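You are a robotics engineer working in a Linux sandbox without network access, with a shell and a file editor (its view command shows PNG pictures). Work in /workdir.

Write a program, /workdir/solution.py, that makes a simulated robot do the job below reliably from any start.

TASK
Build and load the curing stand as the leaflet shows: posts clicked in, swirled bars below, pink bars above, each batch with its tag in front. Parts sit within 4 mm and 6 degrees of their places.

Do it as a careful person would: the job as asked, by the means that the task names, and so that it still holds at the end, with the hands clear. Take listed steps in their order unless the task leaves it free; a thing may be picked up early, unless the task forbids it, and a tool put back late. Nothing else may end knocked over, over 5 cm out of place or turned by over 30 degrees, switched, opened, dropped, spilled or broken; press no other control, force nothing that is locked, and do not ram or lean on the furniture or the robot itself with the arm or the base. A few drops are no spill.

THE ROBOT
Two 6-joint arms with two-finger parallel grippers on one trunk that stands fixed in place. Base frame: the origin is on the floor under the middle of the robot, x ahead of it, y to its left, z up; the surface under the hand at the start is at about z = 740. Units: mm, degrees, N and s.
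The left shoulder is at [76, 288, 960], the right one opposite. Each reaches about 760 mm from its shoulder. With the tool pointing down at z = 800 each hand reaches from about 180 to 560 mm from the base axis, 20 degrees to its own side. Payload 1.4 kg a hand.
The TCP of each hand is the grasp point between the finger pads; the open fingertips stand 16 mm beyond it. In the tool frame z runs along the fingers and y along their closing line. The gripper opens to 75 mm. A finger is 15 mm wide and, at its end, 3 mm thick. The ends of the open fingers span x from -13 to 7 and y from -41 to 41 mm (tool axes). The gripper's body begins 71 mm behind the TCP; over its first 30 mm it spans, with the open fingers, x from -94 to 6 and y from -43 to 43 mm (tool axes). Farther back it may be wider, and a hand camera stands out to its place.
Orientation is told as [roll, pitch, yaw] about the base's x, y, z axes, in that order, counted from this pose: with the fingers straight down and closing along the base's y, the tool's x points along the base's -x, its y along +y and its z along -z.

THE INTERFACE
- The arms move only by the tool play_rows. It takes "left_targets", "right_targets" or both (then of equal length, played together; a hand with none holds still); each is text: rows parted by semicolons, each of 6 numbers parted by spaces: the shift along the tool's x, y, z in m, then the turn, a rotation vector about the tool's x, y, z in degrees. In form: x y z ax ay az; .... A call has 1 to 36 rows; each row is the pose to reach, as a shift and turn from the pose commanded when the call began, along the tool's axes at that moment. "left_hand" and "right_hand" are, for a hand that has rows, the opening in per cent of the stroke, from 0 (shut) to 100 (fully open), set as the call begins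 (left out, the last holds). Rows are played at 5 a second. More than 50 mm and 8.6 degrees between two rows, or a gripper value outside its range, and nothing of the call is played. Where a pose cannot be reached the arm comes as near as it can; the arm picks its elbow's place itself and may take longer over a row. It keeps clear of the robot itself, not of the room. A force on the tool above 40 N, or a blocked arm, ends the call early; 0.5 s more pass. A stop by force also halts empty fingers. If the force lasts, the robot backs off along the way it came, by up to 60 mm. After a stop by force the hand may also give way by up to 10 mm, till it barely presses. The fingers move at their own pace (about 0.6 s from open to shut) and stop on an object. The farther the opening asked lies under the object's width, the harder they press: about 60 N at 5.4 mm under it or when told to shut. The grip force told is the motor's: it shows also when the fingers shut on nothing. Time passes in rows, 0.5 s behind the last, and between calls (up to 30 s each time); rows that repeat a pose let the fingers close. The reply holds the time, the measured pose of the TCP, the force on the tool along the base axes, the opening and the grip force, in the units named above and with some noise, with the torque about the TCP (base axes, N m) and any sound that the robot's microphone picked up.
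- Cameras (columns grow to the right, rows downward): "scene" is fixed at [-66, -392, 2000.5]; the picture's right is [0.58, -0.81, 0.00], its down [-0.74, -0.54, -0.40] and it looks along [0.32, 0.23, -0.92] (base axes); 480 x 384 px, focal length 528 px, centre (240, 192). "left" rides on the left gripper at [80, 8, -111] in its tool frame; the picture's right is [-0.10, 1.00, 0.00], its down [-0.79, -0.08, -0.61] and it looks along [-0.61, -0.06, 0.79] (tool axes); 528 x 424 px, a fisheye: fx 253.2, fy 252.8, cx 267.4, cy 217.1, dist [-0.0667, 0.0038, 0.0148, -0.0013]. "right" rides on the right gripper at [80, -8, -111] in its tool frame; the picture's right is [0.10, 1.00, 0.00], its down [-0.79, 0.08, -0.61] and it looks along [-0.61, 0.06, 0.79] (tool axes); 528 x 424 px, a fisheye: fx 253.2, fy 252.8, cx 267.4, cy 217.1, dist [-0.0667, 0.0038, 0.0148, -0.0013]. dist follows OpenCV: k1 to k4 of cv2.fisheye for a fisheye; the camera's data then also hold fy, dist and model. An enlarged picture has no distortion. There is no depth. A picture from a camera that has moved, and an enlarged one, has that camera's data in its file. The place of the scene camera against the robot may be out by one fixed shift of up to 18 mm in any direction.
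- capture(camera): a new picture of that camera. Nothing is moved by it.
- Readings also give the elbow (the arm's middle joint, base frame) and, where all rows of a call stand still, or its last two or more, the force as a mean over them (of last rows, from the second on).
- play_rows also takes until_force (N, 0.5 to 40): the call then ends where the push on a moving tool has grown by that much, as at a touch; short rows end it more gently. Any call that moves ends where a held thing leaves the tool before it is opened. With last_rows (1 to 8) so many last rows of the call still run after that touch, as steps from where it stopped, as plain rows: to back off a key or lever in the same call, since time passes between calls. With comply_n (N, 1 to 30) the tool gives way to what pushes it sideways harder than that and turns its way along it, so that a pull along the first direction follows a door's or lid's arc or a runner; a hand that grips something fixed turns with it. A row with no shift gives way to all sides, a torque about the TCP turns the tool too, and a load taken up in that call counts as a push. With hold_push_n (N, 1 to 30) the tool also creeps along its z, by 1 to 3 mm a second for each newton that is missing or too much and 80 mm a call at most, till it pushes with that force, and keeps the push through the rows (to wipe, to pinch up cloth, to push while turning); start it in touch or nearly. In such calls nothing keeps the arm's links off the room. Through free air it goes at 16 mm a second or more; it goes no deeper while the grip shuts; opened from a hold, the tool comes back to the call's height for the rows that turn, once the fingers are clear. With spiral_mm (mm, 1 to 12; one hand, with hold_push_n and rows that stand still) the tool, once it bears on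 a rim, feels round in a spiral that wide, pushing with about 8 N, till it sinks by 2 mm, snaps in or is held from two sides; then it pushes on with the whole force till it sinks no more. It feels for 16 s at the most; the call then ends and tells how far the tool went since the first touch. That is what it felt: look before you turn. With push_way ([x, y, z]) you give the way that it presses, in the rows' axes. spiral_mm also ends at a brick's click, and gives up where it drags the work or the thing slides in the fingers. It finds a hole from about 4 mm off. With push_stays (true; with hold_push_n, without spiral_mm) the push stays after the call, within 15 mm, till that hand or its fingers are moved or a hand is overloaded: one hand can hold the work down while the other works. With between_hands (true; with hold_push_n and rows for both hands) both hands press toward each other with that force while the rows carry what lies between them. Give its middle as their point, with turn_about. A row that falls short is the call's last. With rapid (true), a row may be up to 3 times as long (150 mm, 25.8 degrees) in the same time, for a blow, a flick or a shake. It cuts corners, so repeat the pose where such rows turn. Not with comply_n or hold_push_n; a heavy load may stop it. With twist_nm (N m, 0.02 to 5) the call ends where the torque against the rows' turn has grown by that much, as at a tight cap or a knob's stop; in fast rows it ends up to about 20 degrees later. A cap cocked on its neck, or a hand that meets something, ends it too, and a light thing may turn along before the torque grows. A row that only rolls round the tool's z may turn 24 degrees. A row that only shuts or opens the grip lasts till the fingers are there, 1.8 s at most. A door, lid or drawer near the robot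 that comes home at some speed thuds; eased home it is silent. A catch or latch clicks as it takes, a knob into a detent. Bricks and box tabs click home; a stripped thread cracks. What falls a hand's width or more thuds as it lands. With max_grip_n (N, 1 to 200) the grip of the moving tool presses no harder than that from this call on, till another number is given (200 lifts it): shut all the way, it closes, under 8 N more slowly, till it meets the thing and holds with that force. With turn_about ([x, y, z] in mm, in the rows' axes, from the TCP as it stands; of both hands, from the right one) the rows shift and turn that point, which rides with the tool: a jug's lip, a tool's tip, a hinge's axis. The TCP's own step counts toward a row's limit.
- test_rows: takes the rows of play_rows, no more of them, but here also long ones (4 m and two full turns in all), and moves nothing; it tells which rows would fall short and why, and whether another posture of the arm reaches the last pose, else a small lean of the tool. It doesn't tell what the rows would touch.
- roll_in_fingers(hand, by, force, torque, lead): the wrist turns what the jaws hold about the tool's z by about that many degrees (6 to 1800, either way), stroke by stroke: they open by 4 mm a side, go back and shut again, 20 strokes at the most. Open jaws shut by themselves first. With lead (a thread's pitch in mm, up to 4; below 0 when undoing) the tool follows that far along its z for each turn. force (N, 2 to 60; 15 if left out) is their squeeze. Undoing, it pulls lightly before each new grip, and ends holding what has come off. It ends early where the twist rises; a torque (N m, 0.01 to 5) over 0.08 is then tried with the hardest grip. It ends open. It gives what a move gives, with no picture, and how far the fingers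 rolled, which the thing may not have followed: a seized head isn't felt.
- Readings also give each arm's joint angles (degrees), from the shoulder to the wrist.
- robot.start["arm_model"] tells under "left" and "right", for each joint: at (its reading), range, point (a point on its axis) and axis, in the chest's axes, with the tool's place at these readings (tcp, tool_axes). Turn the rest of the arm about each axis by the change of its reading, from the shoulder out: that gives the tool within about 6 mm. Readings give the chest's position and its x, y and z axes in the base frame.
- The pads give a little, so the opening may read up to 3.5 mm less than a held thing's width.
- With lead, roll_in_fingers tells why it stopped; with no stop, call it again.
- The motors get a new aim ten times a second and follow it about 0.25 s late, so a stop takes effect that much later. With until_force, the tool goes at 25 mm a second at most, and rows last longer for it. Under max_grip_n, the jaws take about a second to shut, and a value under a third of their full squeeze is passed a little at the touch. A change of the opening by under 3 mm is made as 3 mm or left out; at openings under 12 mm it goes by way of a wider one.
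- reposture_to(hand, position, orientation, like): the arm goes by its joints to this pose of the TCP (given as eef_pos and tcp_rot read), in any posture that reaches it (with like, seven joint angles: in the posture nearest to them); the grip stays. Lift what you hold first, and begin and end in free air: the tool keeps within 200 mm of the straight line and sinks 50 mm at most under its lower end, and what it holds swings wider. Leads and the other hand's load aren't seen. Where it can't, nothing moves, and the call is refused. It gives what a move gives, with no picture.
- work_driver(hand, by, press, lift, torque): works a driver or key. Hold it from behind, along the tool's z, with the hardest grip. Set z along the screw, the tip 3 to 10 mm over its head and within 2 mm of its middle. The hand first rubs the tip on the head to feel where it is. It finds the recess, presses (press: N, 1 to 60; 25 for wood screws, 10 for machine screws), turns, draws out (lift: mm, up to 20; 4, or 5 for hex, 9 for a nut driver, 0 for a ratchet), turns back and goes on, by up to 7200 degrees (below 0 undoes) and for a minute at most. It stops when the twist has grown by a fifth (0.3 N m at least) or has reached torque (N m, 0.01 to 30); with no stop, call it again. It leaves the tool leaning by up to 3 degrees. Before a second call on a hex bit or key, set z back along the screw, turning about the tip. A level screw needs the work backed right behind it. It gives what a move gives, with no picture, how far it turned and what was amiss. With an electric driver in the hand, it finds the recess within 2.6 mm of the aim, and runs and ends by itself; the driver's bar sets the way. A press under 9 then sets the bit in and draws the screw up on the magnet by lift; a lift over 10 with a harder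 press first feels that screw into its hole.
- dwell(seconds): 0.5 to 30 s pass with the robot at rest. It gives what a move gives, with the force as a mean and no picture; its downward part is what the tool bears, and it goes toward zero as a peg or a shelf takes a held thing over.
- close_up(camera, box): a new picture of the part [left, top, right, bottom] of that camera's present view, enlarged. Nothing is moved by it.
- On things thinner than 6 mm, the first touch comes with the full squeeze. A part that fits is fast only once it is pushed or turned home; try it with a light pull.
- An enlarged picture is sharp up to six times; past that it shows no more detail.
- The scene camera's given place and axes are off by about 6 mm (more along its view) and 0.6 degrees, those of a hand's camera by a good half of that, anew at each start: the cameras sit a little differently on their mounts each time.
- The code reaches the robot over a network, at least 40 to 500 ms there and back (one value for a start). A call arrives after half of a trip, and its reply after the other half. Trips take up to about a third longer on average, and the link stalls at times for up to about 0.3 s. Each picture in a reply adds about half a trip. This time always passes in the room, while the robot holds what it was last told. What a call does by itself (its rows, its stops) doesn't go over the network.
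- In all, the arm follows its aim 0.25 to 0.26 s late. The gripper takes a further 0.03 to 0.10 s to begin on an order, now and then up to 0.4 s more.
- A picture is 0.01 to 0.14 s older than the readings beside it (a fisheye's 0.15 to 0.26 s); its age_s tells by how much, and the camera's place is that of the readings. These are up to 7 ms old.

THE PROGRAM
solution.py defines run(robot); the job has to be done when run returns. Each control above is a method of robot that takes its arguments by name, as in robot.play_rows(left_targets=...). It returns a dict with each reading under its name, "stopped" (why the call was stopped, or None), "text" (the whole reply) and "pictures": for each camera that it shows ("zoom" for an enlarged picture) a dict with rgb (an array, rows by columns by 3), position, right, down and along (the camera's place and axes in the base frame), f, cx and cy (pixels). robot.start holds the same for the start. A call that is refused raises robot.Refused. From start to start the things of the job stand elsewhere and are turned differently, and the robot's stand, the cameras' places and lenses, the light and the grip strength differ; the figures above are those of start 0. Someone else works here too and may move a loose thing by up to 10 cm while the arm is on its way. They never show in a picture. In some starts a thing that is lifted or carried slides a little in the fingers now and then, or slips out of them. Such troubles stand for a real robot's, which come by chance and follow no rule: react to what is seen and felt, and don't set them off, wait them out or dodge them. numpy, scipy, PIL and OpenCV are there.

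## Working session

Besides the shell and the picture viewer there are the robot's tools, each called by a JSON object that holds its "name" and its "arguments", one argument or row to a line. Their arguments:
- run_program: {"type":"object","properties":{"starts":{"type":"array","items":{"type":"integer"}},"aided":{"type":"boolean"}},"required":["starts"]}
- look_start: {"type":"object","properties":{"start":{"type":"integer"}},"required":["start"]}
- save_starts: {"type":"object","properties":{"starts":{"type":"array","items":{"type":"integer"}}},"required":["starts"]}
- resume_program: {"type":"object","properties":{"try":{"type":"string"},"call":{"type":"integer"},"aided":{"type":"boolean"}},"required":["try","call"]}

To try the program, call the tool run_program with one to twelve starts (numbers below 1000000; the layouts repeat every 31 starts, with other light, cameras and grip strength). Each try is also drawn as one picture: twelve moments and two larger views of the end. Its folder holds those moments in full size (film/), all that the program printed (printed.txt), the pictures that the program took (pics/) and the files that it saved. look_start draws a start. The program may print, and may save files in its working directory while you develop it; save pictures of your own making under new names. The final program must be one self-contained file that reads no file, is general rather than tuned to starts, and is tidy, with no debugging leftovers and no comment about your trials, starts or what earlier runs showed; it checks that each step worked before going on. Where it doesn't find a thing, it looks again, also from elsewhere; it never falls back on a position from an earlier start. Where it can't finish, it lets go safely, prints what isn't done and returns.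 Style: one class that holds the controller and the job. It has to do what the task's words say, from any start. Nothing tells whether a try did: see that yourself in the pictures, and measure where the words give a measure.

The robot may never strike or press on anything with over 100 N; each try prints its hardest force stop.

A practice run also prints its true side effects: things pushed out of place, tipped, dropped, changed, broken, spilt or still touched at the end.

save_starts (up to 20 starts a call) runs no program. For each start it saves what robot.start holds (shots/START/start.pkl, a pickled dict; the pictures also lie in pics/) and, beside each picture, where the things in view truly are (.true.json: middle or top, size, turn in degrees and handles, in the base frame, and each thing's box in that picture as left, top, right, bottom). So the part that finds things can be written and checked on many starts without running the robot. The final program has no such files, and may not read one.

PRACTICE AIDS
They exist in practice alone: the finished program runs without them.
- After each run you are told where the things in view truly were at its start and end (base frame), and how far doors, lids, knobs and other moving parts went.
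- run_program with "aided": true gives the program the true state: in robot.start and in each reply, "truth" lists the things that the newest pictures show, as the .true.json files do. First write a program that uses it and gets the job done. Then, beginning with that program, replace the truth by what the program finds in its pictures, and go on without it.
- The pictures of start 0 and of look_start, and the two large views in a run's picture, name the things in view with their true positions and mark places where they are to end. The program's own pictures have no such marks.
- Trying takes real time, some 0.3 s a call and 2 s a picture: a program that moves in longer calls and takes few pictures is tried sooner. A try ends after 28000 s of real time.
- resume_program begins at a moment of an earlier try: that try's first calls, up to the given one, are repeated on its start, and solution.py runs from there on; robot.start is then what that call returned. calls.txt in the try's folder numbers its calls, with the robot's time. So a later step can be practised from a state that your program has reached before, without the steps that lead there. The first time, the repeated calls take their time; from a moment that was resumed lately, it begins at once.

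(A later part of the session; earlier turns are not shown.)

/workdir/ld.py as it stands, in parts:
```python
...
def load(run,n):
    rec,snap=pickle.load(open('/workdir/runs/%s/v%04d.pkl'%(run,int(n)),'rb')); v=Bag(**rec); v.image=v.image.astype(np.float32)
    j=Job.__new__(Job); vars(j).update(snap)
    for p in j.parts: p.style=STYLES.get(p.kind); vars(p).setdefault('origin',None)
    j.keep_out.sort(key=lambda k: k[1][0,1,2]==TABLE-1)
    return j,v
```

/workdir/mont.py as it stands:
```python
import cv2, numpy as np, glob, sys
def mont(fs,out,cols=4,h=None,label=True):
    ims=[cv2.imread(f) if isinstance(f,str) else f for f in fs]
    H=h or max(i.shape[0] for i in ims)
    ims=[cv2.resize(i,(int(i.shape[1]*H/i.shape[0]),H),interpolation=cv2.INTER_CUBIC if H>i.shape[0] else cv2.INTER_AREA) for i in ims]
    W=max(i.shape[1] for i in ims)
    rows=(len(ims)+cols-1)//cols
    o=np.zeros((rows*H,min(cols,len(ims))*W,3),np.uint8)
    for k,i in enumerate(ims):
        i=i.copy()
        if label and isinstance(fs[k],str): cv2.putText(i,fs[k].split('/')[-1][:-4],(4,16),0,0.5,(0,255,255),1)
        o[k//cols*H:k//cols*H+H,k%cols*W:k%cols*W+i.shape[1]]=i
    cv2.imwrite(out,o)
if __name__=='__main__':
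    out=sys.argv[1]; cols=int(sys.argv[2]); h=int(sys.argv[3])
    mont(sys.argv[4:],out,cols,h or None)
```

```bash
cd /workdir && cat parts/e_job.py
```

```text
    # ------------------------------------------------------------ finding the parts

    def look_from(self, hand, place, yaw=0.0, tilt=0.0, opening=None):
        """A view from a place, or from the nearest one toward the resting place that the arm reaches."""
        T = pose(place, tool_turn(yaw, tilt))
        for _ in range(40):
            if self.reaches(hand, T, 8):
                break
            T = nudged(T, np.r_[8 * unit((REST[hand][:3, 3] - T[:3, 3]) * [1, 1, 0]), 0, 0, 0])
        self.travel(hand, T, opening)
        return self.capture(hand)

    def survey_shelves(self, hand):
        """Finds the shelves as if their holders were in front, and says of each how much it looks otherwise."""
        first = self.view_from(hand, self.robot.start['pictures'][hand])
        first.opening = self.robot.start[hand + '_opening']
        middle = 0.0 if self.bottom.T is None else self.bottom.T[1, 3]
        for x, y in ((340, 50), (320, -70), (320, 160), (400, 50), (270, 50)):
            view = self.look_from(hand, (x, middle + y * SIDE[hand], 985), opening=75)
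            if self.calibrate([first, view]) > 0.7:
                self.adopt(view, self.find_shelves(view))
                if view.support.get('bottom shelf', 0) > 0.7 and self.green.T is not None:
                    return np.array([self.holder_side(view, shelf) for shelf in (self.bottom, self.green)])
        raise Trouble('the shelves were not found')

    def survey_rack(self, hand):
        for x, y in ((45, 70), (20, 0), (60, 130)):
            view = self.look_from(hand, (*apply(self.bottom.T, (x, y * SIDE[hand], 0))[:2], 915), tilt=22)
            self.register(view, least=0.7)
            if 'bottom shelf' not in view.support:
                self.adopt(view, self.find_shelves(view))
            if view.support.get('bottom shelf', 0) >= 0.7:
                if self.rack.T is None and (guess := self.find_rack(view)):
                    self.adopt(view, guess)
                if self.rack.T is not None:
                    return view
        raise Trouble('the rack was not found')

    def survey_bars(self, kind, hand):
        """Looks along the table on the hand's side, and further afield while bars are missing."""
        bars, views = [part for part in self.parts if plain(part.kind) == kind and not part.done], []
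        for bar in bars:
            bar.T = bar.stripes = None
        for y, xs in ((215, (70, -60, -180)), (310, (-150, -30, 70)), (120, (100, -30, -160))):
            for x in xs:
                place = self.bottom.T[:2, 3] + (x, y * SIDE[hand])
                views.append(self.look_from(hand, (*place, 915 if y > 200 else 960), -80 * SIDE[hand], opening=75))
                self.register(views[-1])
            for wanted in [kind] + ['flat ' + kind] * (len(views) > 3):
                start = pose((410, self.bottom.T[1, 3] + (y + 35) * SIDE[hand], TABLE + STYLES[wanted].foot))
                core, spread = BOXES[wanted][0, 1] - 3, 2.5 * LYING * [1, 1, 1, 1, 1, 5]
                for support, seen, T in self.candidates(views, wanted, start, (270, 150), spread) if bars else ():
                    if bars and seen == wanted and not self.occupied(apply(T, lattice(-core, core, 12))):
                        self.note('bar', wanted, support, T[:2, 3], heading(T))
                        self.rename(bars[-1], wanted)
                        self.set_at(bars.pop(), self.table, T)
            if not bars:
                return
        raise Trouble('a %s was not found' % kind, bars[0])

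    def views_round(self, hand, place, distance):
        """Views toward a place and round it, from farther off or leaning where there is no room or reach above it."""
        bearing = np.degrees(np.arctan2(*(place - shoulder(hand))[1::-1]))
        for x, y, turn in ((0, 0, 0), (0, 70, -45), (0, -70, 45), (70, 0, 0), (-70, 0, 0)):
            tools = (pose(place + (x, y, 0), tool_turn(bearing + turn, tilt)) @ pose((0, 0, -distance - more))
                     for more, tilt in product((0, 40, 80), (0, -10, 10, -20, 20, 30, 40, 50)))
            tool = next((T for T in tools if self.reaches(hand, T)
                         and self.clearance(hand, T, hand_points(75), self.obstacles()) > 18), None)
            if tool is not None:
                self.travel(hand, tool, None if self.held(hand) else 75)
                yield self.look(hand)

    def refind_mark(self, mark, hand):
        """Looks for a shelf or the rack that has been moved or has fallen."""
        others = [other.T[:3, 3] for other in self.marks if other is not mark]
        levels = [TABLE + (RACK[2] if mark is self.rack else 0)]
        if mark is self.green and mark.T[2, 3] > TABLE + POST_BODY:
            levels.append(TABLE + SHELF_TOP + POST_BODY)
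        for view in self.views_round(hand, mark.T[:3, 3], 235):
            so_far = view.support.get(mark.kind, 0)
            if so_far < 0.92:
                starts = [pose((*mark.T[:2, 3], z), rz(heading(mark.T))) for z in levels]
                trials = [T for start in starts
                          for T in self.search([view], mark.kind, start, (200, 140), np.arange(-45, 46, 3), 14)]
                fits = [(*self.fit([view], mark, T, [4, 4, 3, 1.5, 1.5, 1.5]), T[2, 3]) for T in trials
                        if np.linalg.norm(others - T[:3, 3], axis=1).min() > 70]
                T, support, z = max(fits, key=lambda fit: fit[1] * len(self.showing(view, mark, fit[0])) ** 0.5,
                                    default=(None, 0, 0))
                self.note('refind', mark.kind, support, None if T is None else offset(mark.T, T))
                if support > max(so_far + 0.07, 0.5):
                    mark.T = pose((*T[:2, 3], z), rz(heading(T)))
                    self.doubt(mark, 50 * LYING, afresh=True)
                    self.carry_along()
                    self.register(view, {mark.kind: T})
            if view.support.get(mark.kind, 0) >= 0.75:
                return
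        raise Trouble('the %s was not found again' % mark.kind)

    def refind_part(self, part, hand):
        """Looks for a part that has been moved or has fallen: where it was, on the table, on the shelves and propped up."""
        if part.base is self.rack and len(part.failed) < 2:
            return self.refind_mark(self.rack, hand)
        last, views, name, loose = part.T, [], plain(part.kind), (2.5, 2.5, 4, 6, 4, 2.5)
        home, seat = (part.base, part.seat) if part.base else part.origin
        part.T = part.stripes = None
        kinds = [posture + name for posture in POSTURES] if name in SOAPS else [name] * (name != 'post')
        grounds = [(kind, self.table, TABLE, (2.5, 2.5, 0.01, 0.01, 1, 2.5)) for kind in kinds]
        if name in SOAPS:
            grounds += [(kind, shelf, shelf.T[2, 3] + z, loose)
                        for shelf in (self.bottom, self.green) for kind, z in zip(kinds, (12, SHELF_TOP))]
            grounds += [(kind, self.table, TABLE + 9, (4, 4, 5, 10, 10, 4)) for kind in kinds]
        for view in self.views_round(hand, np.r_[last[:2, 3], TABLE + part.style.foot], 160):
            views.append(view)
            if len(views) < 3:
                continue
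            fits = [self.fit(views, part, raised(home.T @ seat, z), loose) for z in (0, 6)]
            found = [(support * (name == 'post' or sunk(part.kind, T) < 4), part.kind, home, T) for T, support in fits]
            for wanted, base, z, spread in grounds:
                if max(item[0] for item in found) < 0.9:
                    start = pose((*last[:2, 3], z + STYLES[wanted].foot), rz(heading(last)))
                    found += [(support - 0.06 * (z > TABLE), kind, base, T)
                              for support, kind, T in self.candidates(views, wanted, start, (150, 150), spread)
                              if kind == wanted and (base is self.table or over_shelf(base.T, T))]
            support, kind, base, T = max(found, key=lambda item: item[0])
            self.note('refound', kind, support, T[:3, 3], heading(T), [(f[1], round(float(f[0]), 2)) for f in found])
            if support > PROOF[name] + 0.05:
                self.rename(part, kind)
                return self.set_at(part, base, T)
        if name not in SOAPS:
            raise Trouble('the %s was not found again' % name)
        self.survey_bars(name, 'left' if name == BATCH['left'] else 'right')

    @staticmethod
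    def rename(part, kind):
        if kind != part.kind:
            part.kind, part.style, part.failed = kind, STYLES[kind], []

    def of_kind(self, kind):
        return [part for part in self.parts if part.kind == kind and part.T is not None]

    @staticmethod
    def set_in(part, base, seat):
        part.T, part.base, part.seat = base.T @ seat, base, seat

    def set_at(self, part, base, T):
        self.set_in(part, base, inv(base.T) @ T)

    def survey(self):
        backward, rack_views = 0, []
        self.rest()
        for hand in ('left', 'right'):
            backward += self.survey_shelves(hand)
            rack_views.append(self.survey_rack(hand))
            if hand == 'left':
                self.pin_table()
                for y in RACK_POSTS:
                    self.set_in(self.new_part('post'), self.rack, pose((0, y, RACK[2] - 2)))
            for _ in POCKETS:
                self.new_part(BATCH[hand])
            self.survey_bars(BATCH[hand], hand)
        seats = [pose((0, y, 15)) for y in RACK_TAGS]
        face = lattice((-1.5, -20, 0), (-1.5, 20, 16), 4)
        seats.sort(key=lambda seat: np.median(self.colours(rack_views, self.rack.T @ seat, face) @ PINK[:3]))
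        for kind, seat in zip(('swirl tag', 'rose tag'), seats):
            self.set_in(self.new_part(kind), self.rack, seat)
        self.note('holder', backward)
        for shelf, vote in zip((self.bottom, self.green), backward):
            shelf.T = shelf.T @ pose(R=rz(180 * (vote > 0.3)))
        self.fence()

    def fence(self):
        """Keeps the hands off the leaflet, which leans back behind all the parts, and off the next workplace."""
        foot = max(self.rack.T[0, 3] + 50, *(part.T[0, 3] + 15 for part in self.parts))
        leaflet = pose((foot, self.bottom.T[1, 3], TABLE), ry(30)), np.array([((0, -300, 40), (60, 300, 330))], float)
        next_door = pose(self.bottom.T[:3, 3]), np.array([((-260, -700, 0), (200, -415, 70))], float)
        self.keep_out[:0] = [leaflet, next_door]
```

```bash
cd /workdir && P=runs/070_start224/pics; python3 mont.py v/m.jpg 4 300 $P/584_right.png $P/586_right.png $P/594_right.png $P/596_right.png $P/599_right.png $P/604_right.png $P/611_right.png $P/615_right.png $P/617_right.png $P/619_right.png $P/622_right.png $P/626_right.png; for n in 580 584 586 594 596 599 604 611 615 617 619 622 626 634; do python3 -c "
import json;d=json.load(open('$P/${n}_right.json'));print($n,[round(x) for x in d['position']],[round(x,2) for x in d['along']])"; done
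```

```text
580 [310, 38, 1030] [0.83, 0.01, -0.56]
584 [250, -241, 890] [-0.28, -0.86, -0.44]
586 [246, -242, 889] [-0.26, -0.87, -0.42]
594 [187, -364, 1048] [0.45, -0.12, -0.89]
596 [179, -225, 1043] [0.29, -0.53, -0.8]
599 [145, -477, 1038] [0.55, 0.28, -0.79]
604 [310, -219, 925] [0.05, -0.73, -0.68]
611 [321, -9, 1013] [0.74, 0.02, -0.67]
615 [323, -7, 1009] [0.74, 0.03, -0.68]
617 [323, -6, 1001] [0.72, 0.02, -0.69]
619 [321, -8, 996] [0.74, 0.03, -0.67]
622 [321, -9, 1039] [0.74, 0.04, -0.67]
626 [362, -234, 927] [0.08, -0.73, -0.68]
634 [315, -55, 1013] [0.75, 0.02, -0.66]
```

View /workdir/v/m.jpg

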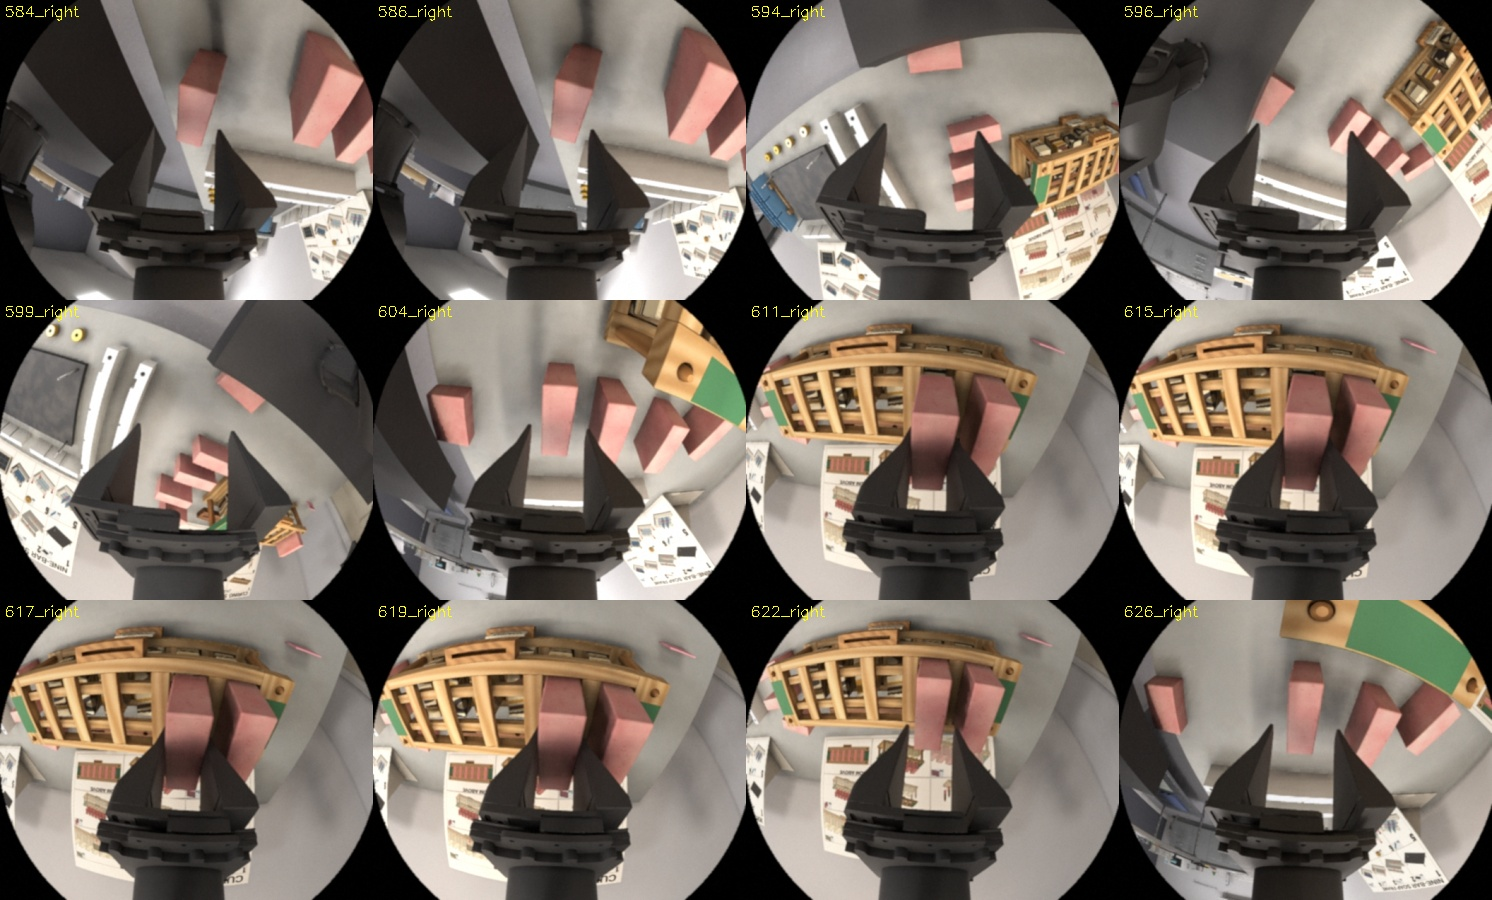

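```bash
cd /workdir && cat parts/b_models.py && sed -n 236,360p parts/f_job.py
```

```text
# ---------------------------------------------------------------- shapes of the parts

# Weights under which an outline is a step down from inside to outside: for red, green, blue and for a step of any colour.
WOOD, DARK_WOOD, PINK = (1.2, 0.3, -1.0, 0), (1.0, -0.9, -0.6, 0), (1.0, -2.0, 1.0, 0.35)
BRIGHT, DARK, ANY = (0.4, 0.4, 0.2, 0), (-0.4, -0.4, -0.2, 0), (0, 0, 0, 1.0)

# A shelf's origin is under the middle of its frame; y runs along it and the tag holder is at -x.
SHELF_TOP, POCKET_FLOOR = 17.0, 8.0
POCKETS = 48.0 * (np.arange(6) - 2.5)
HOLES = [(44.0 * i, 156.0 * j) for i in (1, -1) for j in (1, -1)]
SLOT_X, SLOT_FLOOR = -65.5, 5.0
# Bars, tags and the rack have their origin in the middle; half sizes:
BAR, TAG, RACK = np.array([41.5, 14.0, 30.0]), np.array([1.5, 25.0, 18.0]), np.array([20.0, 170.0, 9.0])
RACK_POSTS, RACK_TAGS = (-75.0, -25.0, 25.0, 75.0), (-135.0, 135.0)
# A post's origin is the middle of its lower shoulder.
POST_RADIUS, POST_BODY, PEG_RADIUS, TIP_RADIUS, PEG_UP, PEG_DOWN = 8.0, 86.0, 4.0, 3.4, 23.5, 11.0


def inside(points, T, boxes, grow=0.0):
    """Which points lie in one of the boxes of a body at T."""
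    local = apply(inv(T), points)[:, None]
    return ((local > boxes[:, 0] - grow) & (local < boxes[:, 1] + grow)).all(2).any(1)


def solids(bodies):
    """The boxes of bodies, each given as (pose, boxes), by their middles, axes and half sizes."""
    rows = [(apply(T, (low + high) / 2), T[:3, :3], (high - low) / 2) for T, boxes in bodies for low, high in boxes]
    return tuple(map(np.array, zip(*rows)))


def gap(points, obstacles, enough=20.0):
    """How far the points stay from the solids; below zero inside one."""
    middles, axes, halves = obstacles
    span = np.einsum('nij,nj->ni', np.abs(axes), halves) + enough
    near = ((middles + span > points.min(0)) & (middles - span < points.max(0))).all(1)
    if not near.any():
        return enough
    points = points[points[:, 2] < (middles + span)[near, 2].max()]
    beyond = np.abs((points - middles[near, None]) @ axes[near]) - halves[near, None]
    return np.maximum(np.maximum(beyond[..., 0], beyond[..., 1]), beyond[..., 2]).min(initial=enough)


def lattice(low, high, step):
    axes = [np.linspace(a, b, int(np.ceil((b - a) / step)) + 1) for a, b in zip(low, high)]
    return np.stack(np.meshgrid(*axes, indexing='ij'), -1).reshape(-1, 3)


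def skin(low, high, step):
    points = lattice(low, high, step)
    return points[(np.isclose(points, low) | np.isclose(points, high)).any(1)]


def line(a, b, outward, colour, step=4.0):
    """Outline samples, a row each: point, tangent, outward direction, colour weights."""
    a, b = np.array(a, float), np.array(b, float)
    n = max(1, round(np.linalg.norm(b - a) / step))
    points = a + ((np.arange(n) + 0.5) / n)[:, None] * (b - a)
    return np.c_[points, np.tile(np.r_[unit(b - a), outward, colour], (n, 1))]


def arc(centre, radius, angles, sense, colour):
    out = np.c_[np.cos(np.radians(angles)), np.sin(np.radians(angles)), 0 * angles]
    return np.c_[centre + radius * out, np.cross([0, 0, 1], out), sense * out, np.tile(colour, (len(out), 1))]


def shelf_outline(green):
    top, rows = SHELF_TOP, []
    for s in (-1, 1):
        rows += [line((57, 2 * s, top), (57, 168 * s, top), (1, 0, 0), WOOD),
                 line((-57, 36 * s, top), (-57, 168 * s, top), (-1, 0, 0), WOOD),
                 line((-72, 33 * s, top), (-59, 33 * s, top), (0, s, 0), WOOD),
                 line((-74, 0, top), (-74, 31 * s, top), (-1, 0, 0), WOOD),
                 line((SLOT_X + 2.15 * s, -24, top), (SLOT_X + 2.15 * s, 24, top), (-s, 0, 0), WOOD)]
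        for a, b in ((-54, -34), (34, 54)) if green else ((-54, 54),):
            rows.append(line((a, 170 * s, top), (b, 170 * s, top), (0, s, 0), WOOD))
        if not green:
            rows.append(line((-41, 136 * s, top), (41, 136 * s, top), (0, -s, 0), WOOD))
        for y in POCKETS:
            rows.append(line((44 * s, y - 13, top), (44 * s, y + 13, top), (-s, 0, 0), WOOD))
            rows += [line((23 * s + 6 * t, y - 10, 8), (23 * s + 6 * t, y + 10, 8), (t, 0, 0), WOOD) for t in (-1, 1)]
        for k, (a, b) in product(range(-2, 3), ((-41, -33), (-12, 12), (33, 41))):
            rows.append(line((a, 48 * k + 8 * s, 16.7), (b, 48 * k + 8 * s, 16.7), (0, s, 0), WOOD))
    rows += [arc((x, y, top), 4.8 if green else 4.4, np.arange(0.0, 360, 20), -1, WOOD) for x, y in HOLES]
    return np.vstack(rows)


def box_outline(half, eye, colour, crease, step, inset):
    """The edges of a box that show from eye, inset for their rounding; a crease steps down from the top to the side."""
    rows = []
    for along, si, sj in product(range(3), (-1, 1), (-1, 1)):
        i, j = [k for k in range(3) if k != along]
        ni, nj, t = si * np.eye(3)[i], sj * np.eye(3)[j], np.eye(3)[along]
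        middle = (ni + nj) * (half - inset)
        facing = unit(eye - middle) @ np.c_[ni, nj]
        spacing = step / max(np.linalg.norm(np.cross(t, unit(eye - middle))), 0.15)
        ends = middle - t * max(half[along] - 2, 0.5), middle + t * max(half[along] - 2, 0.5)
        if facing.min() < 0 < facing.max():
            rows.append(line(*ends, ni + nj, colour, spacing))
        elif facing.min() > 0.1 and crease is not None and j == 2:
            rows.append(line(*ends, ni - nj, crease, spacing))
    return np.vstack(rows)


def post_outline(eye):
    """Both shoulders, the sides, the flat end of the lower peg and the round end of the upper one."""
    toward, ball = np.degrees(np.arctan2(eye[1], eye[0])), np.array([0, 0, POST_BODY + PEG_UP - TIP_RADIUS])
    front = toward + np.arange(-60.0, 61, 10)
    rows = [arc((0, 0, 0), POST_RADIUS, front, 1, ANY), arc((0, 0, -PEG_DOWN), PEG_RADIUS, front, 1, ANY)]
    sides = (POST_RADIUS, 2, POST_BODY - 2), (PEG_RADIUS, -PEG_DOWN, -PEG_DOWN + 5), (TIP_RADIUS, POST_BODY + 6, ball[2])
    for s in (-1, 1):
        rows.append(arc((0, 0, POST_BODY), POST_RADIUS, toward + s * np.arange(130.0, 149, 3), 1, DARK))
        for radius, a, b in sides:
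            out = rz(toward + s * np.degrees(np.arccos(min(1.0, radius / np.hypot(*eye[:2])))))[:, 0]
            rows.append(line(radius * out + [0, 0, a], radius * out + [0, 0, b], out, ANY, 2.5))
    facing = rz(toward) @ ry(np.degrees(np.arccos(unit(eye - ball)[2])))
    return np.vstack(rows + [placed(pose(ball, facing), arc(0, TIP_RADIUS, np.arange(120.0, 241, 7.5), 1, DARK))])


def finger_outline(opening):
    rows, y = [], opening / 2
    for s in (-1, 1):
        rows += [line((6.0, s * (y + 2.45), 12), (6.3, s * (y + 6.5), -12), (0, s, 0), DARK, 1.5),
                 line((7.0, s * (y + 9.5), -22), (7.0, s * (y + 17.9), -42), (0, s, 0), DARK, 2),
                 line((-14.6, s * y, 6), (-30.4, s * y, -18), (0, -s, 0), DARK, 1.5),
                 line((4.4, s * (y + 0.7), 16), (4.4, s * (y + 2.0), 16), (0, 0, 1), DARK, 0.25)]
    return np.vstack(rows)


def hand_boxes(opening):
    """The gripper and its camera as boxes (low corner, high corner) in the tool frame."""
    steps = ((16, 0, -16, 4.5), (0, -16, -28, 7), (-16, -38, -45, 16), (-38, -50, -65, 22), (-50, -70, -94, 22))
    boxes = [((back, min(s * opening / 2, s * (opening / 2 + thick)), rear),
              (7, max(s * opening / 2, s * (opening / 2 + thick)), front))
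             for front, rear, back, thick in steps for s in (-1, 1)]
    return np.array(boxes + [((-94, -45, -220), (7, 45, -60))], float)


@lru_cache(maxsize=64)
def hand_points(opening):
    """Points on the skin of the gripper, its camera and the wrist, in the tool frame."""
    points = [skin((-94, -45, -100), (7, 45, -66), 15), skin((-80, -36, -230), (-8, 36, -110), 40),
              skin((66, -24, -130), (98, 24, -101), 13), skin((10, -15, -140), (60, 15, -110), 15)]
    for z, s in product((16, 8, 0, -10, -20, -30, -40, -50, -58), (-1, 1)):
        back = np.interp(-z, (-16, 38, 53, 58), (-9, -45, -70, -94))
        thick = np.interp(-z, (-16, 14, 50), (2.5, 6.8, 24.5))
        points += [lattice((back, s * y, z), (4.5 if z > 12 else 7, s * y, z), 10) for y in (opening / 2, opening / 2 + thick)]
    return np.vstack(points)


PAD = np.array([-5.0, 0.0, 6.0])        # the middle of the finger pads in the tool frame
# The trunk and the shoulders, which the arms keep out of by their readings.
TRUNK_FRONT = 165.0
TRUNK = np.array([((-300, -440, 0), (TRUNK_FRONT, 440, 857))], float)
SHOULDERS = np.array([((-50, 230, 856), (126, 370, 1060)), ((-50, -370, 856), (126, -230, 1060))], float)
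ROBOT = solids([(np.eye(4), TRUNK), (np.eye(4), SHOULDERS)])
SHELF_BOXES = np.array(
    [((50.5 * s - 6.5, -136, 0), (50.5 * s + 6.5, 136, 17)) for s in (-1, 1)]
    + [((-57, 153 * s - 17, 0), (57, 153 * s + 17, 17)) for s in (-1, 1)]
    + [((23 * s - 6, -136, 0), (23 * s + 6, 136, 8)) for s in (-1, 1)]
    + [((-44, 48 * k - 8, 8), (44, 48 * k + 8, 16.7)) for k in range(-2, 3)] + [((-74, -33, 0), (-57, 33, 17))], float)
SHELF_OUTLINE = {'bottom shelf': shelf_outline(False), 'green shelf': shelf_outline(True)}
SOAPS = ('swirled bar', 'pink bar')
# A fallen bar is a kind of its own, with z upward and y between the faces by which it can be taken.
POSTURES = {'': BAR, 'flat ': BAR[[0, 2, 1]], 'tall ': BAR[[2, 1, 0]]}
BOXES = {'bottom shelf': SHELF_BOXES, 'green shelf': SHELF_BOXES, 'rack': np.array([(-RACK, RACK)]),
         **{posture + soap: np.array([(-half, half)]) for soap in SOAPS for posture, half in POSTURES.items()},
         'swirl tag': np.array([(-TAG, TAG)]), 'rose tag': np.array([(-TAG, TAG)]),
         'post': np.array([((-7, -7, 0), (7, 7, POST_BODY)), ((-3, -3, -PEG_DOWN), (3, 3, POST_BODY + PEG_UP))], float)}
# For finding a way a post counts as thick up to its tip, so that it cannot slip between the hand's points.
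HULLS = {**BOXES, 'post': np.array([((-7.5, -7.5, 0), (7.5, 7.5, POST_BODY + PEG_UP))])}


def plain(kind):
    """A kind without its posture."""
    return ' '.join(kind.split()[-2:])


def sunk(kind, T):
    """How far the lowest corner of a bar or a tag at T would lie under the table's top."""
    return TABLE - T[2, 3] + np.abs(T[2, :3]) @ BOXES[kind][0, 1]


def over_shelf(shelf, T):
    return (np.abs(apply(inv(shelf), T[:3, 3])[:2]) < (57, 170)).all()


def intrusion(points, berth):
    """How far ahead points at the trunk's front have to go to keep a berth from it."""
    x, y, z = points.T
    near = (x > TRUNK_FRONT - 7) & (np.abs(y) < 445) & (z < 866)
    return TRUNK_FRONT + berth - x[near].min(initial=TRUNK_FRONT + berth)


def outline(kind, eye, enlarged=False):
    """The outline samples of a part as seen from eye, both in its own frame; a tag's crease shows only when enlarged."""
    if kind in SHELF_OUTLINE:
        return SHELF_OUTLINE[kind]
    if kind == 'post':
        return post_outline(eye)
    crease = ANY if enlarged else None
    return box_outline(BOXES[kind][0, 1], eye, *{
        'rack': (DARK_WOOD, None, 4, 0.15), 'pink bar': (PINK, BRIGHT, 3, 0.25), 'swirled bar': (ANY, ANY, 3, 0.3),
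        'rose tag': (PINK, crease, 2, 0.15), 'swirl tag': (ANY, crease, 2, 0.15)}[plain(kind)])


def crosses(points, eye, boxes, grow, start=0.0):
    """Which sight lines from the points to the eye run through a box, from start mm along them on."""
    way = eye - points
    length = np.linalg.norm(way, axis=1)
    way = way / length[:, None]
    way[np.abs(way) < 1e-9] = 1e-9
    hit = np.zeros(len(points), bool)
    for low, high in boxes:
        a, b = (low - grow - points) / way, (high + grow - points) / way
        enter, leave = np.minimum(a, b).max(1), np.maximum(a, b).min(1)
        hit |= (enter < leave) & (leave > start) & (enter < length)
    return hit


# ---------------------------------------------------------------- pictures

def project(lens, X):
    """Pixels of points given in the camera's frame."""
    x, y, z = X[..., 0], X[..., 1], X[..., 2]
    if lens.get('model') == 'fisheye':
        radius = np.hypot(x, y) + 1e-9
        angle = np.arctan2(radius, z)
        scale = angle * np.polyval(np.r_[lens['dist'][::-1], 1.0], angle ** 2) / radius
    else:
        scale = 1 / np.maximum(z, 1e-3)
    return np.stack([lens['cx'] + lens['f'] * x * scale, lens['cy'] + lens.get('fy', lens['f']) * y * scale], -1) - 0.5


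def sample(image, pixels):
    pixels = np.clip(pixels, -1, 2000).astype(np.float32)
    return cv2.remap(image, pixels[..., 0], pixels[..., 1], cv2.INTER_LINEAR, borderMode=cv2.BORDER_REPLICATE)


def pixels_of(view, points):
    return project(view.lens, apply(inv(view.tool @ view.mount), points))


def in_picture(view, points):
    X = apply(inv(view.tool @ view.mount), points)
    uv = project(view.lens, X)
    height, width = view.image.shape[:2]
    return (uv > 3).all(1) & (uv < [width - 4, height - 4]).all(1) & (unit(X)[:, 2] > np.cos(np.radians(61)))


def edge_steps(view, rows, reach):
    """Scans across each outline sample (base frame), reach pixels either way at every half pixel.

    Returns the colour steps met, and how each sample's place on its scan changes with its place in space."""
    X = rows[:, :3]
    uv = pixels_of(view, X)
    slope = np.stack([pixels_of(view, X + d) - uv for d in 0.01 * np.eye(3)], 1) / 0.01
    tangent = unit(np.einsum('nk,nkp->np', rows[:, 3:6], slope))
    normal = np.c_[-tangent[:, 1], tangent[:, 0]]
    normal *= np.where(np.einsum('nk,nkp,np->n', rows[:, 6:9], slope, normal) < 0, -1, 1)[:, None]
    across = uv[:, None] + np.arange(-reach - 1, reach + 1.01, 0.5)[None, :, None] * normal[:, None]
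    profile = sum(sample(view.image, across + k * tangent[:, None]) for k in (-1, 0, 1)) / 3
    drop = profile[:, :-2] - profile[:, 2:]
    any_step = np.sqrt((drop ** 2).mean(2) + 1.5 * (drop[..., 0] - drop[..., 2]) ** 2)
    return np.einsum('nsc,nc->ns', np.dstack([drop, any_step]), rows[:, 9:]), np.einsum('nkp,np->nk', slope, normal)


def peaks(steps):
    inner = steps[:, 1:-1]
    return np.where((inner >= steps[:, :-2]) & (inner >= steps[:, 2:]), np.maximum(inner, 0), 0)


def nearest_edges(steps):
    """How many pixels each sample lies outside its edge, and a weight for that finding."""
    peak, n = peaks(steps), np.arange(len(steps))
    reach = (peak.shape[1] - 1) / 4
    s = np.linspace(-reach, reach, peak.shape[1])
    best = np.argmax(np.sqrt(peak) * np.exp(-0.4 * (s / reach) ** 2), 1)
    before, here, after = (steps[n, best + k] for k in range(3))
    error = -s[best] - 0.5 * np.clip(0.5 * (before - after) / np.minimum(before - 2 * here + after, -1e-6), -1, 1)
    return error, np.clip((peak[n, best] - 3) / 6, 0, 1) / (1 + (3 * error / reach) ** 2)


def consensus(steps, J, cov):
    """The change, of those that cov allows, which lays most samples on edges; J gives pixels per change."""
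    steps, J = steps[::len(J) // 300 + 1], J[::len(J) // 300 + 1]
    peak = peaks(steps)
    peak = np.pad(peak / (peak + 10), ((0, 0), (8, 8))).astype(np.float32)
    chance, root, n = np.random.default_rng(0), np.linalg.cholesky(cov), np.arange(len(J))
    best = np.zeros((1, len(cov)))
    for scale, blur, count in ((1.5, 5, 1500), (0.5, 4, 60), (0.25, 3, 40), (0.1, 2, 30), (0.04, 1.5, 20)):
        s = np.arange(-12, 13)
        merit = np.max([np.roll(peak, k, 1) * w for k, w in zip(s, np.exp(-0.5 * (s / blur) ** 2))], 0)
        trials = np.r_[best, best.repeat(count, 0) + scale * chance.standard_normal((count * len(best), len(cov)))]
        place = np.clip(np.round(2 * trials @ (J @ root).T).astype(int) + peak.shape[1] // 2, 0, peak.shape[1] - 1)
        score = merit[n, place].mean(1) - 0.002 * (trials ** 2).sum(1)
        best = trials[np.argsort(-score)[:16]]
    return root @ best[0]


def improvement(steps, J, prior, so_far):
    """One robust Gauss-Newton step, and the covariance that it leaves."""
    error, weight = nearest_edges(steps)
    cov = np.linalg.inv(prior + J.T @ (J * weight[:, None]))
    return -cov @ (prior @ so_far + J.T @ (weight * error)), cov


def borne_out(steps):
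    """How well each sample has an edge within about a pixel, from 0 to 1."""
    peak = peaks(steps)
    s = (np.arange(peak.shape[1]) - peak.shape[1] // 2) / 2
    return (np.clip((peak - 3) / 6, 0, 1) * np.clip(2 - np.abs(s), 0, 1)).max(1)


def lever(points, origin, gradient):
    """The gradient with respect to a step (shift and turn) of the body that carries the points."""
    return np.c_[gradient, np.radians(np.cross(points - origin, gradient))]


def placed(T, rows):
    R = T[:3, :3].T
    return np.c_[apply(T, rows[:, :3]), rows[:, 3:6] @ R, rows[:, 6:9] @ R, rows[:, 9:]]


def softened(rgb):
    return cv2.GaussianBlur(rgb.astype(np.float32), (0, 0), 0.6)


def white_balance(rgb):
    """The gains under which the grey of table and floor reads 128."""
    dots = softened(rgb)[::4, ::4].reshape(-1, 3)
    dots = dots[(dots.mean(1) > 75) & (dots.max(1) < 250)]
    grey = np.median(dots, 0)
    for _ in range(3):
        tint = np.ptp(np.log(np.maximum(dots, 1) / grey), axis=1)
        grey = np.median(dots[tint < np.median(tint)], 0)
    return (128 / grey).astype(np.float32)


def unlike_table(colours):
    """From 0 for the table's plain grey to 1 for what is coloured, dark or white."""
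    light = colours.mean(-1)
    coloured = np.ptp(colours, axis=-1) / (0.12 * light.clip(20)) - 0.5
    return np.clip(np.max([coloured, (85 - light) / 20, (light - 185) / 20], 0), 0, 1)


def wooden(colours):
    return colours[:, 0] > colours[:, 2] + 45


def soap_kind(colours):
    """Which soap has a top face of these colours, if any."""
    if len(colours) < 20:
        return None
    if (colours @ PINK[:3] > 0.07 * colours.mean(1)).mean() > 0.6:
        return 'pink bar'
    if (colours @ [1, 0, -1] > 20).mean() > 0.35 and colours.mean(1).std() > 18:
        return 'swirled bar'
    return None

            part.failed.append(plan.taking)
            self.set_fingers(hand, plan.opening)
            self.glide(hand, [pick(style.clear)], 15)
            raise Trouble('the fingers have no good hold of the %s' % part.kind, part)
        plan.source, from_table, part.origin = pick(), part.base is self.table, (part.base, part.seat)
        part.hand, part.grip, part.base, part.done = hand, nudged(inv(plan.grasp), step), None, False
        if part.kind == 'swirled bar':
            view = self.look(hand)
            if from_table:
                self.find_foot(view, part)
            self.learn_stripes(view, part)
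        overhang = TRUNK_FRONT + 3 - min(apply(part.T, skin(*box, 100))[:, 0].min() for box in BOXES[part.kind])
        ahead, rises = (overhang + 5, (8, style.depth + 10)) if overhang > 0 else (0, (style.depth + 10,))
        self.glide(hand, [pose((ahead, 0, rise)) @ plan.source for rise in rises], 8)       # clear of the trunk's edge first

    def draw_out(self, plan):
        """Shifts a bar that leaning fingers pinch askew away from the trunk and its neighbours, to be taken squarely there."""
        hand, bar, start = plan.hand, plan.part, self.true_pose(plan.hand)
        carried, others = np.r_[self.loaded_hand(bar, inv(start) @ bar.T), hand_points(plan.opening)], self.neighbours(bar)

        def leeway(step):
            return gap(apply(pose(step + (0, 0, 8)) @ start, carried), plan.others)

        def room(step):
            place = bar.T[:3, 3] + step
            return gap(place[None], others, 120.0) + 3 * min(place[0] - TRUNK_FRONT, 90)

        steps = [rz(way) @ (far, 0, 0) for far, way in product((30, 22, 15, 10), range(0, 360, 30))]
        least = min(4, leeway(np.zeros(3)))
        free = [s for s in steps if min(leeway(s), leeway(s / 2)) >= least and self.reaches(hand, pose(s) @ start, 1)]
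        step = max(free, key=room, default=np.zeros(3))
        self.glide(hand, [pose(share * step + (0, 0, z)) @ start for share, z in ((0, 3), (1, 3), (1, 0))], 8)
        self.set_at(bar, self.table, pose(step) @ bar.T)
        self.note('drawn', step, self.opening(hand))

    def hover(self, part, mouth):
        """The tool's pose from which the shoulder alone would swing the held part down to a pose."""
        return self.swung(part.hand, mouth @ inv(part.grip), HOVER)

    @staticmethod
    def mouth(kind, seat):
        """Where a part enters its seat; a post leans, so that the hole's rim guides the edge of its peg."""
        style = STYLES[kind]
        if kind == 'post':
            return seat @ pose((-POST_SHORT, 0, 0), ry(POST_LEAN)) @ pose((0, 0, style.foot))
        return raised(seat, style.depth)

    def line_up(self, part, base, mouth, slack):
        """Steers the held part, by sight, over the mouth of its seat."""
        hand = part.hand
        for k in range(6):
            view = self.look(hand)
            if view.support.get(base.kind, 0) < 0.5:
                raise Trouble('the %s is not where it was' % base.kind, base)
            hover = self.hover(part, self.sight(view, part, base, True) @ mouth)
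            tip = apply(part.grip, (0, 0, -part.style.foot))
            miss = self.misses(hand, self.read_pose(hand, hover), tip, True)[0]
            self.note('miss', miss)
            if k and (np.abs(miss) < 1.3 * slack).all():
                return
            if np.linalg.norm(miss * [1, 1, 0.5, 2, 2, 2]) > 12:
                self.travel(hand, raised(hover, 6))
            else:
                self.trim(hand, hover, slack, tip, True)

    def miss(self, part, T):
        """How far the held part is from a pose by the readings."""
        return offset(T, self.true_pose(part.hand) @ part.grip)

    def land(self, part, base, mouth):
        """Swings the lined-up part down and says whether it has entered.

        Resting on the rim it is at a known height, which shows how far its distance from the camera was misjudged."""
        hand, before = part.hand, np.inf
        for _ in range(3):
            self.swing(hand, min(-7 - self.miss(part, base.T @ mouth)[2], -5))
            view = self.capture(hand)
            under = self.sight(view, part, base)
            miss = self.miss(part, under @ mouth)
            flex = miss[2] - self.miss(part, base.T @ mouth)[2]
            self.note('in', self.miss(part, base.T @ mouth), 'seen', miss, self.reply[hand + '_wrist_force'])
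            if miss[2] < -3:
                return np.abs(miss[3:5]).max() < 5 and np.abs(miss[:2]).max() < (3 if part.style.narrow else 6)
            if flex > (0.8 if part.style.narrow else 1.6) or before - 0.7 < miss[2] < 4:
                ray = self.foot(part) - (view.tool @ view.mount)[:3, 3]
                if part.style.narrow and miss[2] < 7:
                    part.grip = inv(view.tool) @ pose(-ray * miss[2] / ray[2]) @ view.tool @ part.grip
                break
            before = miss[2]
        return False

    def feel_in(self, post, place):
        """Lands the leaning post, slides it on till its peg catches in the hole and rights it; says whether it has sunk in."""
        hand = post.hand
        for _ in range(3):
            height = self.foot(post)[2] - place[2, 3]
            if height < 0.3:
                break
            self.swing(hand, -4 - height)
        q, start, ahead = self.angles(hand), self.foot(post), place[:3, 0]
        way = unit(ahead @ self.misses(hand, self.reading(hand), apply(post.grip, (0, 0, -PEG_DOWN)), False)[1][:3, 3:5])
        leads = [friction(q) * np.r_[0, 1, 0, way + 1.2 * rock * way[::-1] * [1, -1], 0] for rock in (0, 1, 1, -1, -1, 0)]
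        for force in (1.0, 1.5, 2.0, 2.5, 3.0):
            self.play(hand, [self.aim_for(hand, q, lead, force * ahead - [0, 0, 3]) for lead in leads])
            self.note('slid', force, apply(inv(place), start), (self.foot(post) - start) @ place[:3, :3])
            if (self.foot(post) - start) @ ahead > 2.5:
                break
        upright = pose(self.foot(post) + [0, 0, PEG_DOWN - 3], place[:3, :3])
        self.glide(hand, [upright @ inv(post.grip)], 2.5, push=0.5 * ahead - [0, 0, 5])
        miss = self.miss(post, self.sight(self.capture(hand), post, self.bottom) @ inv(self.bottom.T) @ place)
        self.note('in', self.miss(post, place), 'seen', miss, self.reply[hand + '_wrist_force'])
        return miss[2] < PEG_DOWN - 4 and np.linalg.norm(miss[:2]) < 5

    def click_home(self, post, place):
        """Presses a post that stands in its hole, ever harder, till it clicks."""
        hand = post.hand
        self.glide(hand, [place @ inv(post.grip)], 6)
        self.note('down', self.miss(post, place), self.reply[hand + '_wrist_force'])
        q, force = self.angles(hand), 0
        for more in (10, 17, 21, 25, 29, 33):
            pressed = self.press(hand, q, np.r_[np.linspace(force, more, 4)[1:], more, more])
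            force, clicked = more, 'snap' in self.reply['text']
            self.note('press', force, self.miss(post, place), self.reply[hand + '_wrist_force'], clicked)
            if clicked or not pressed:
                break
```

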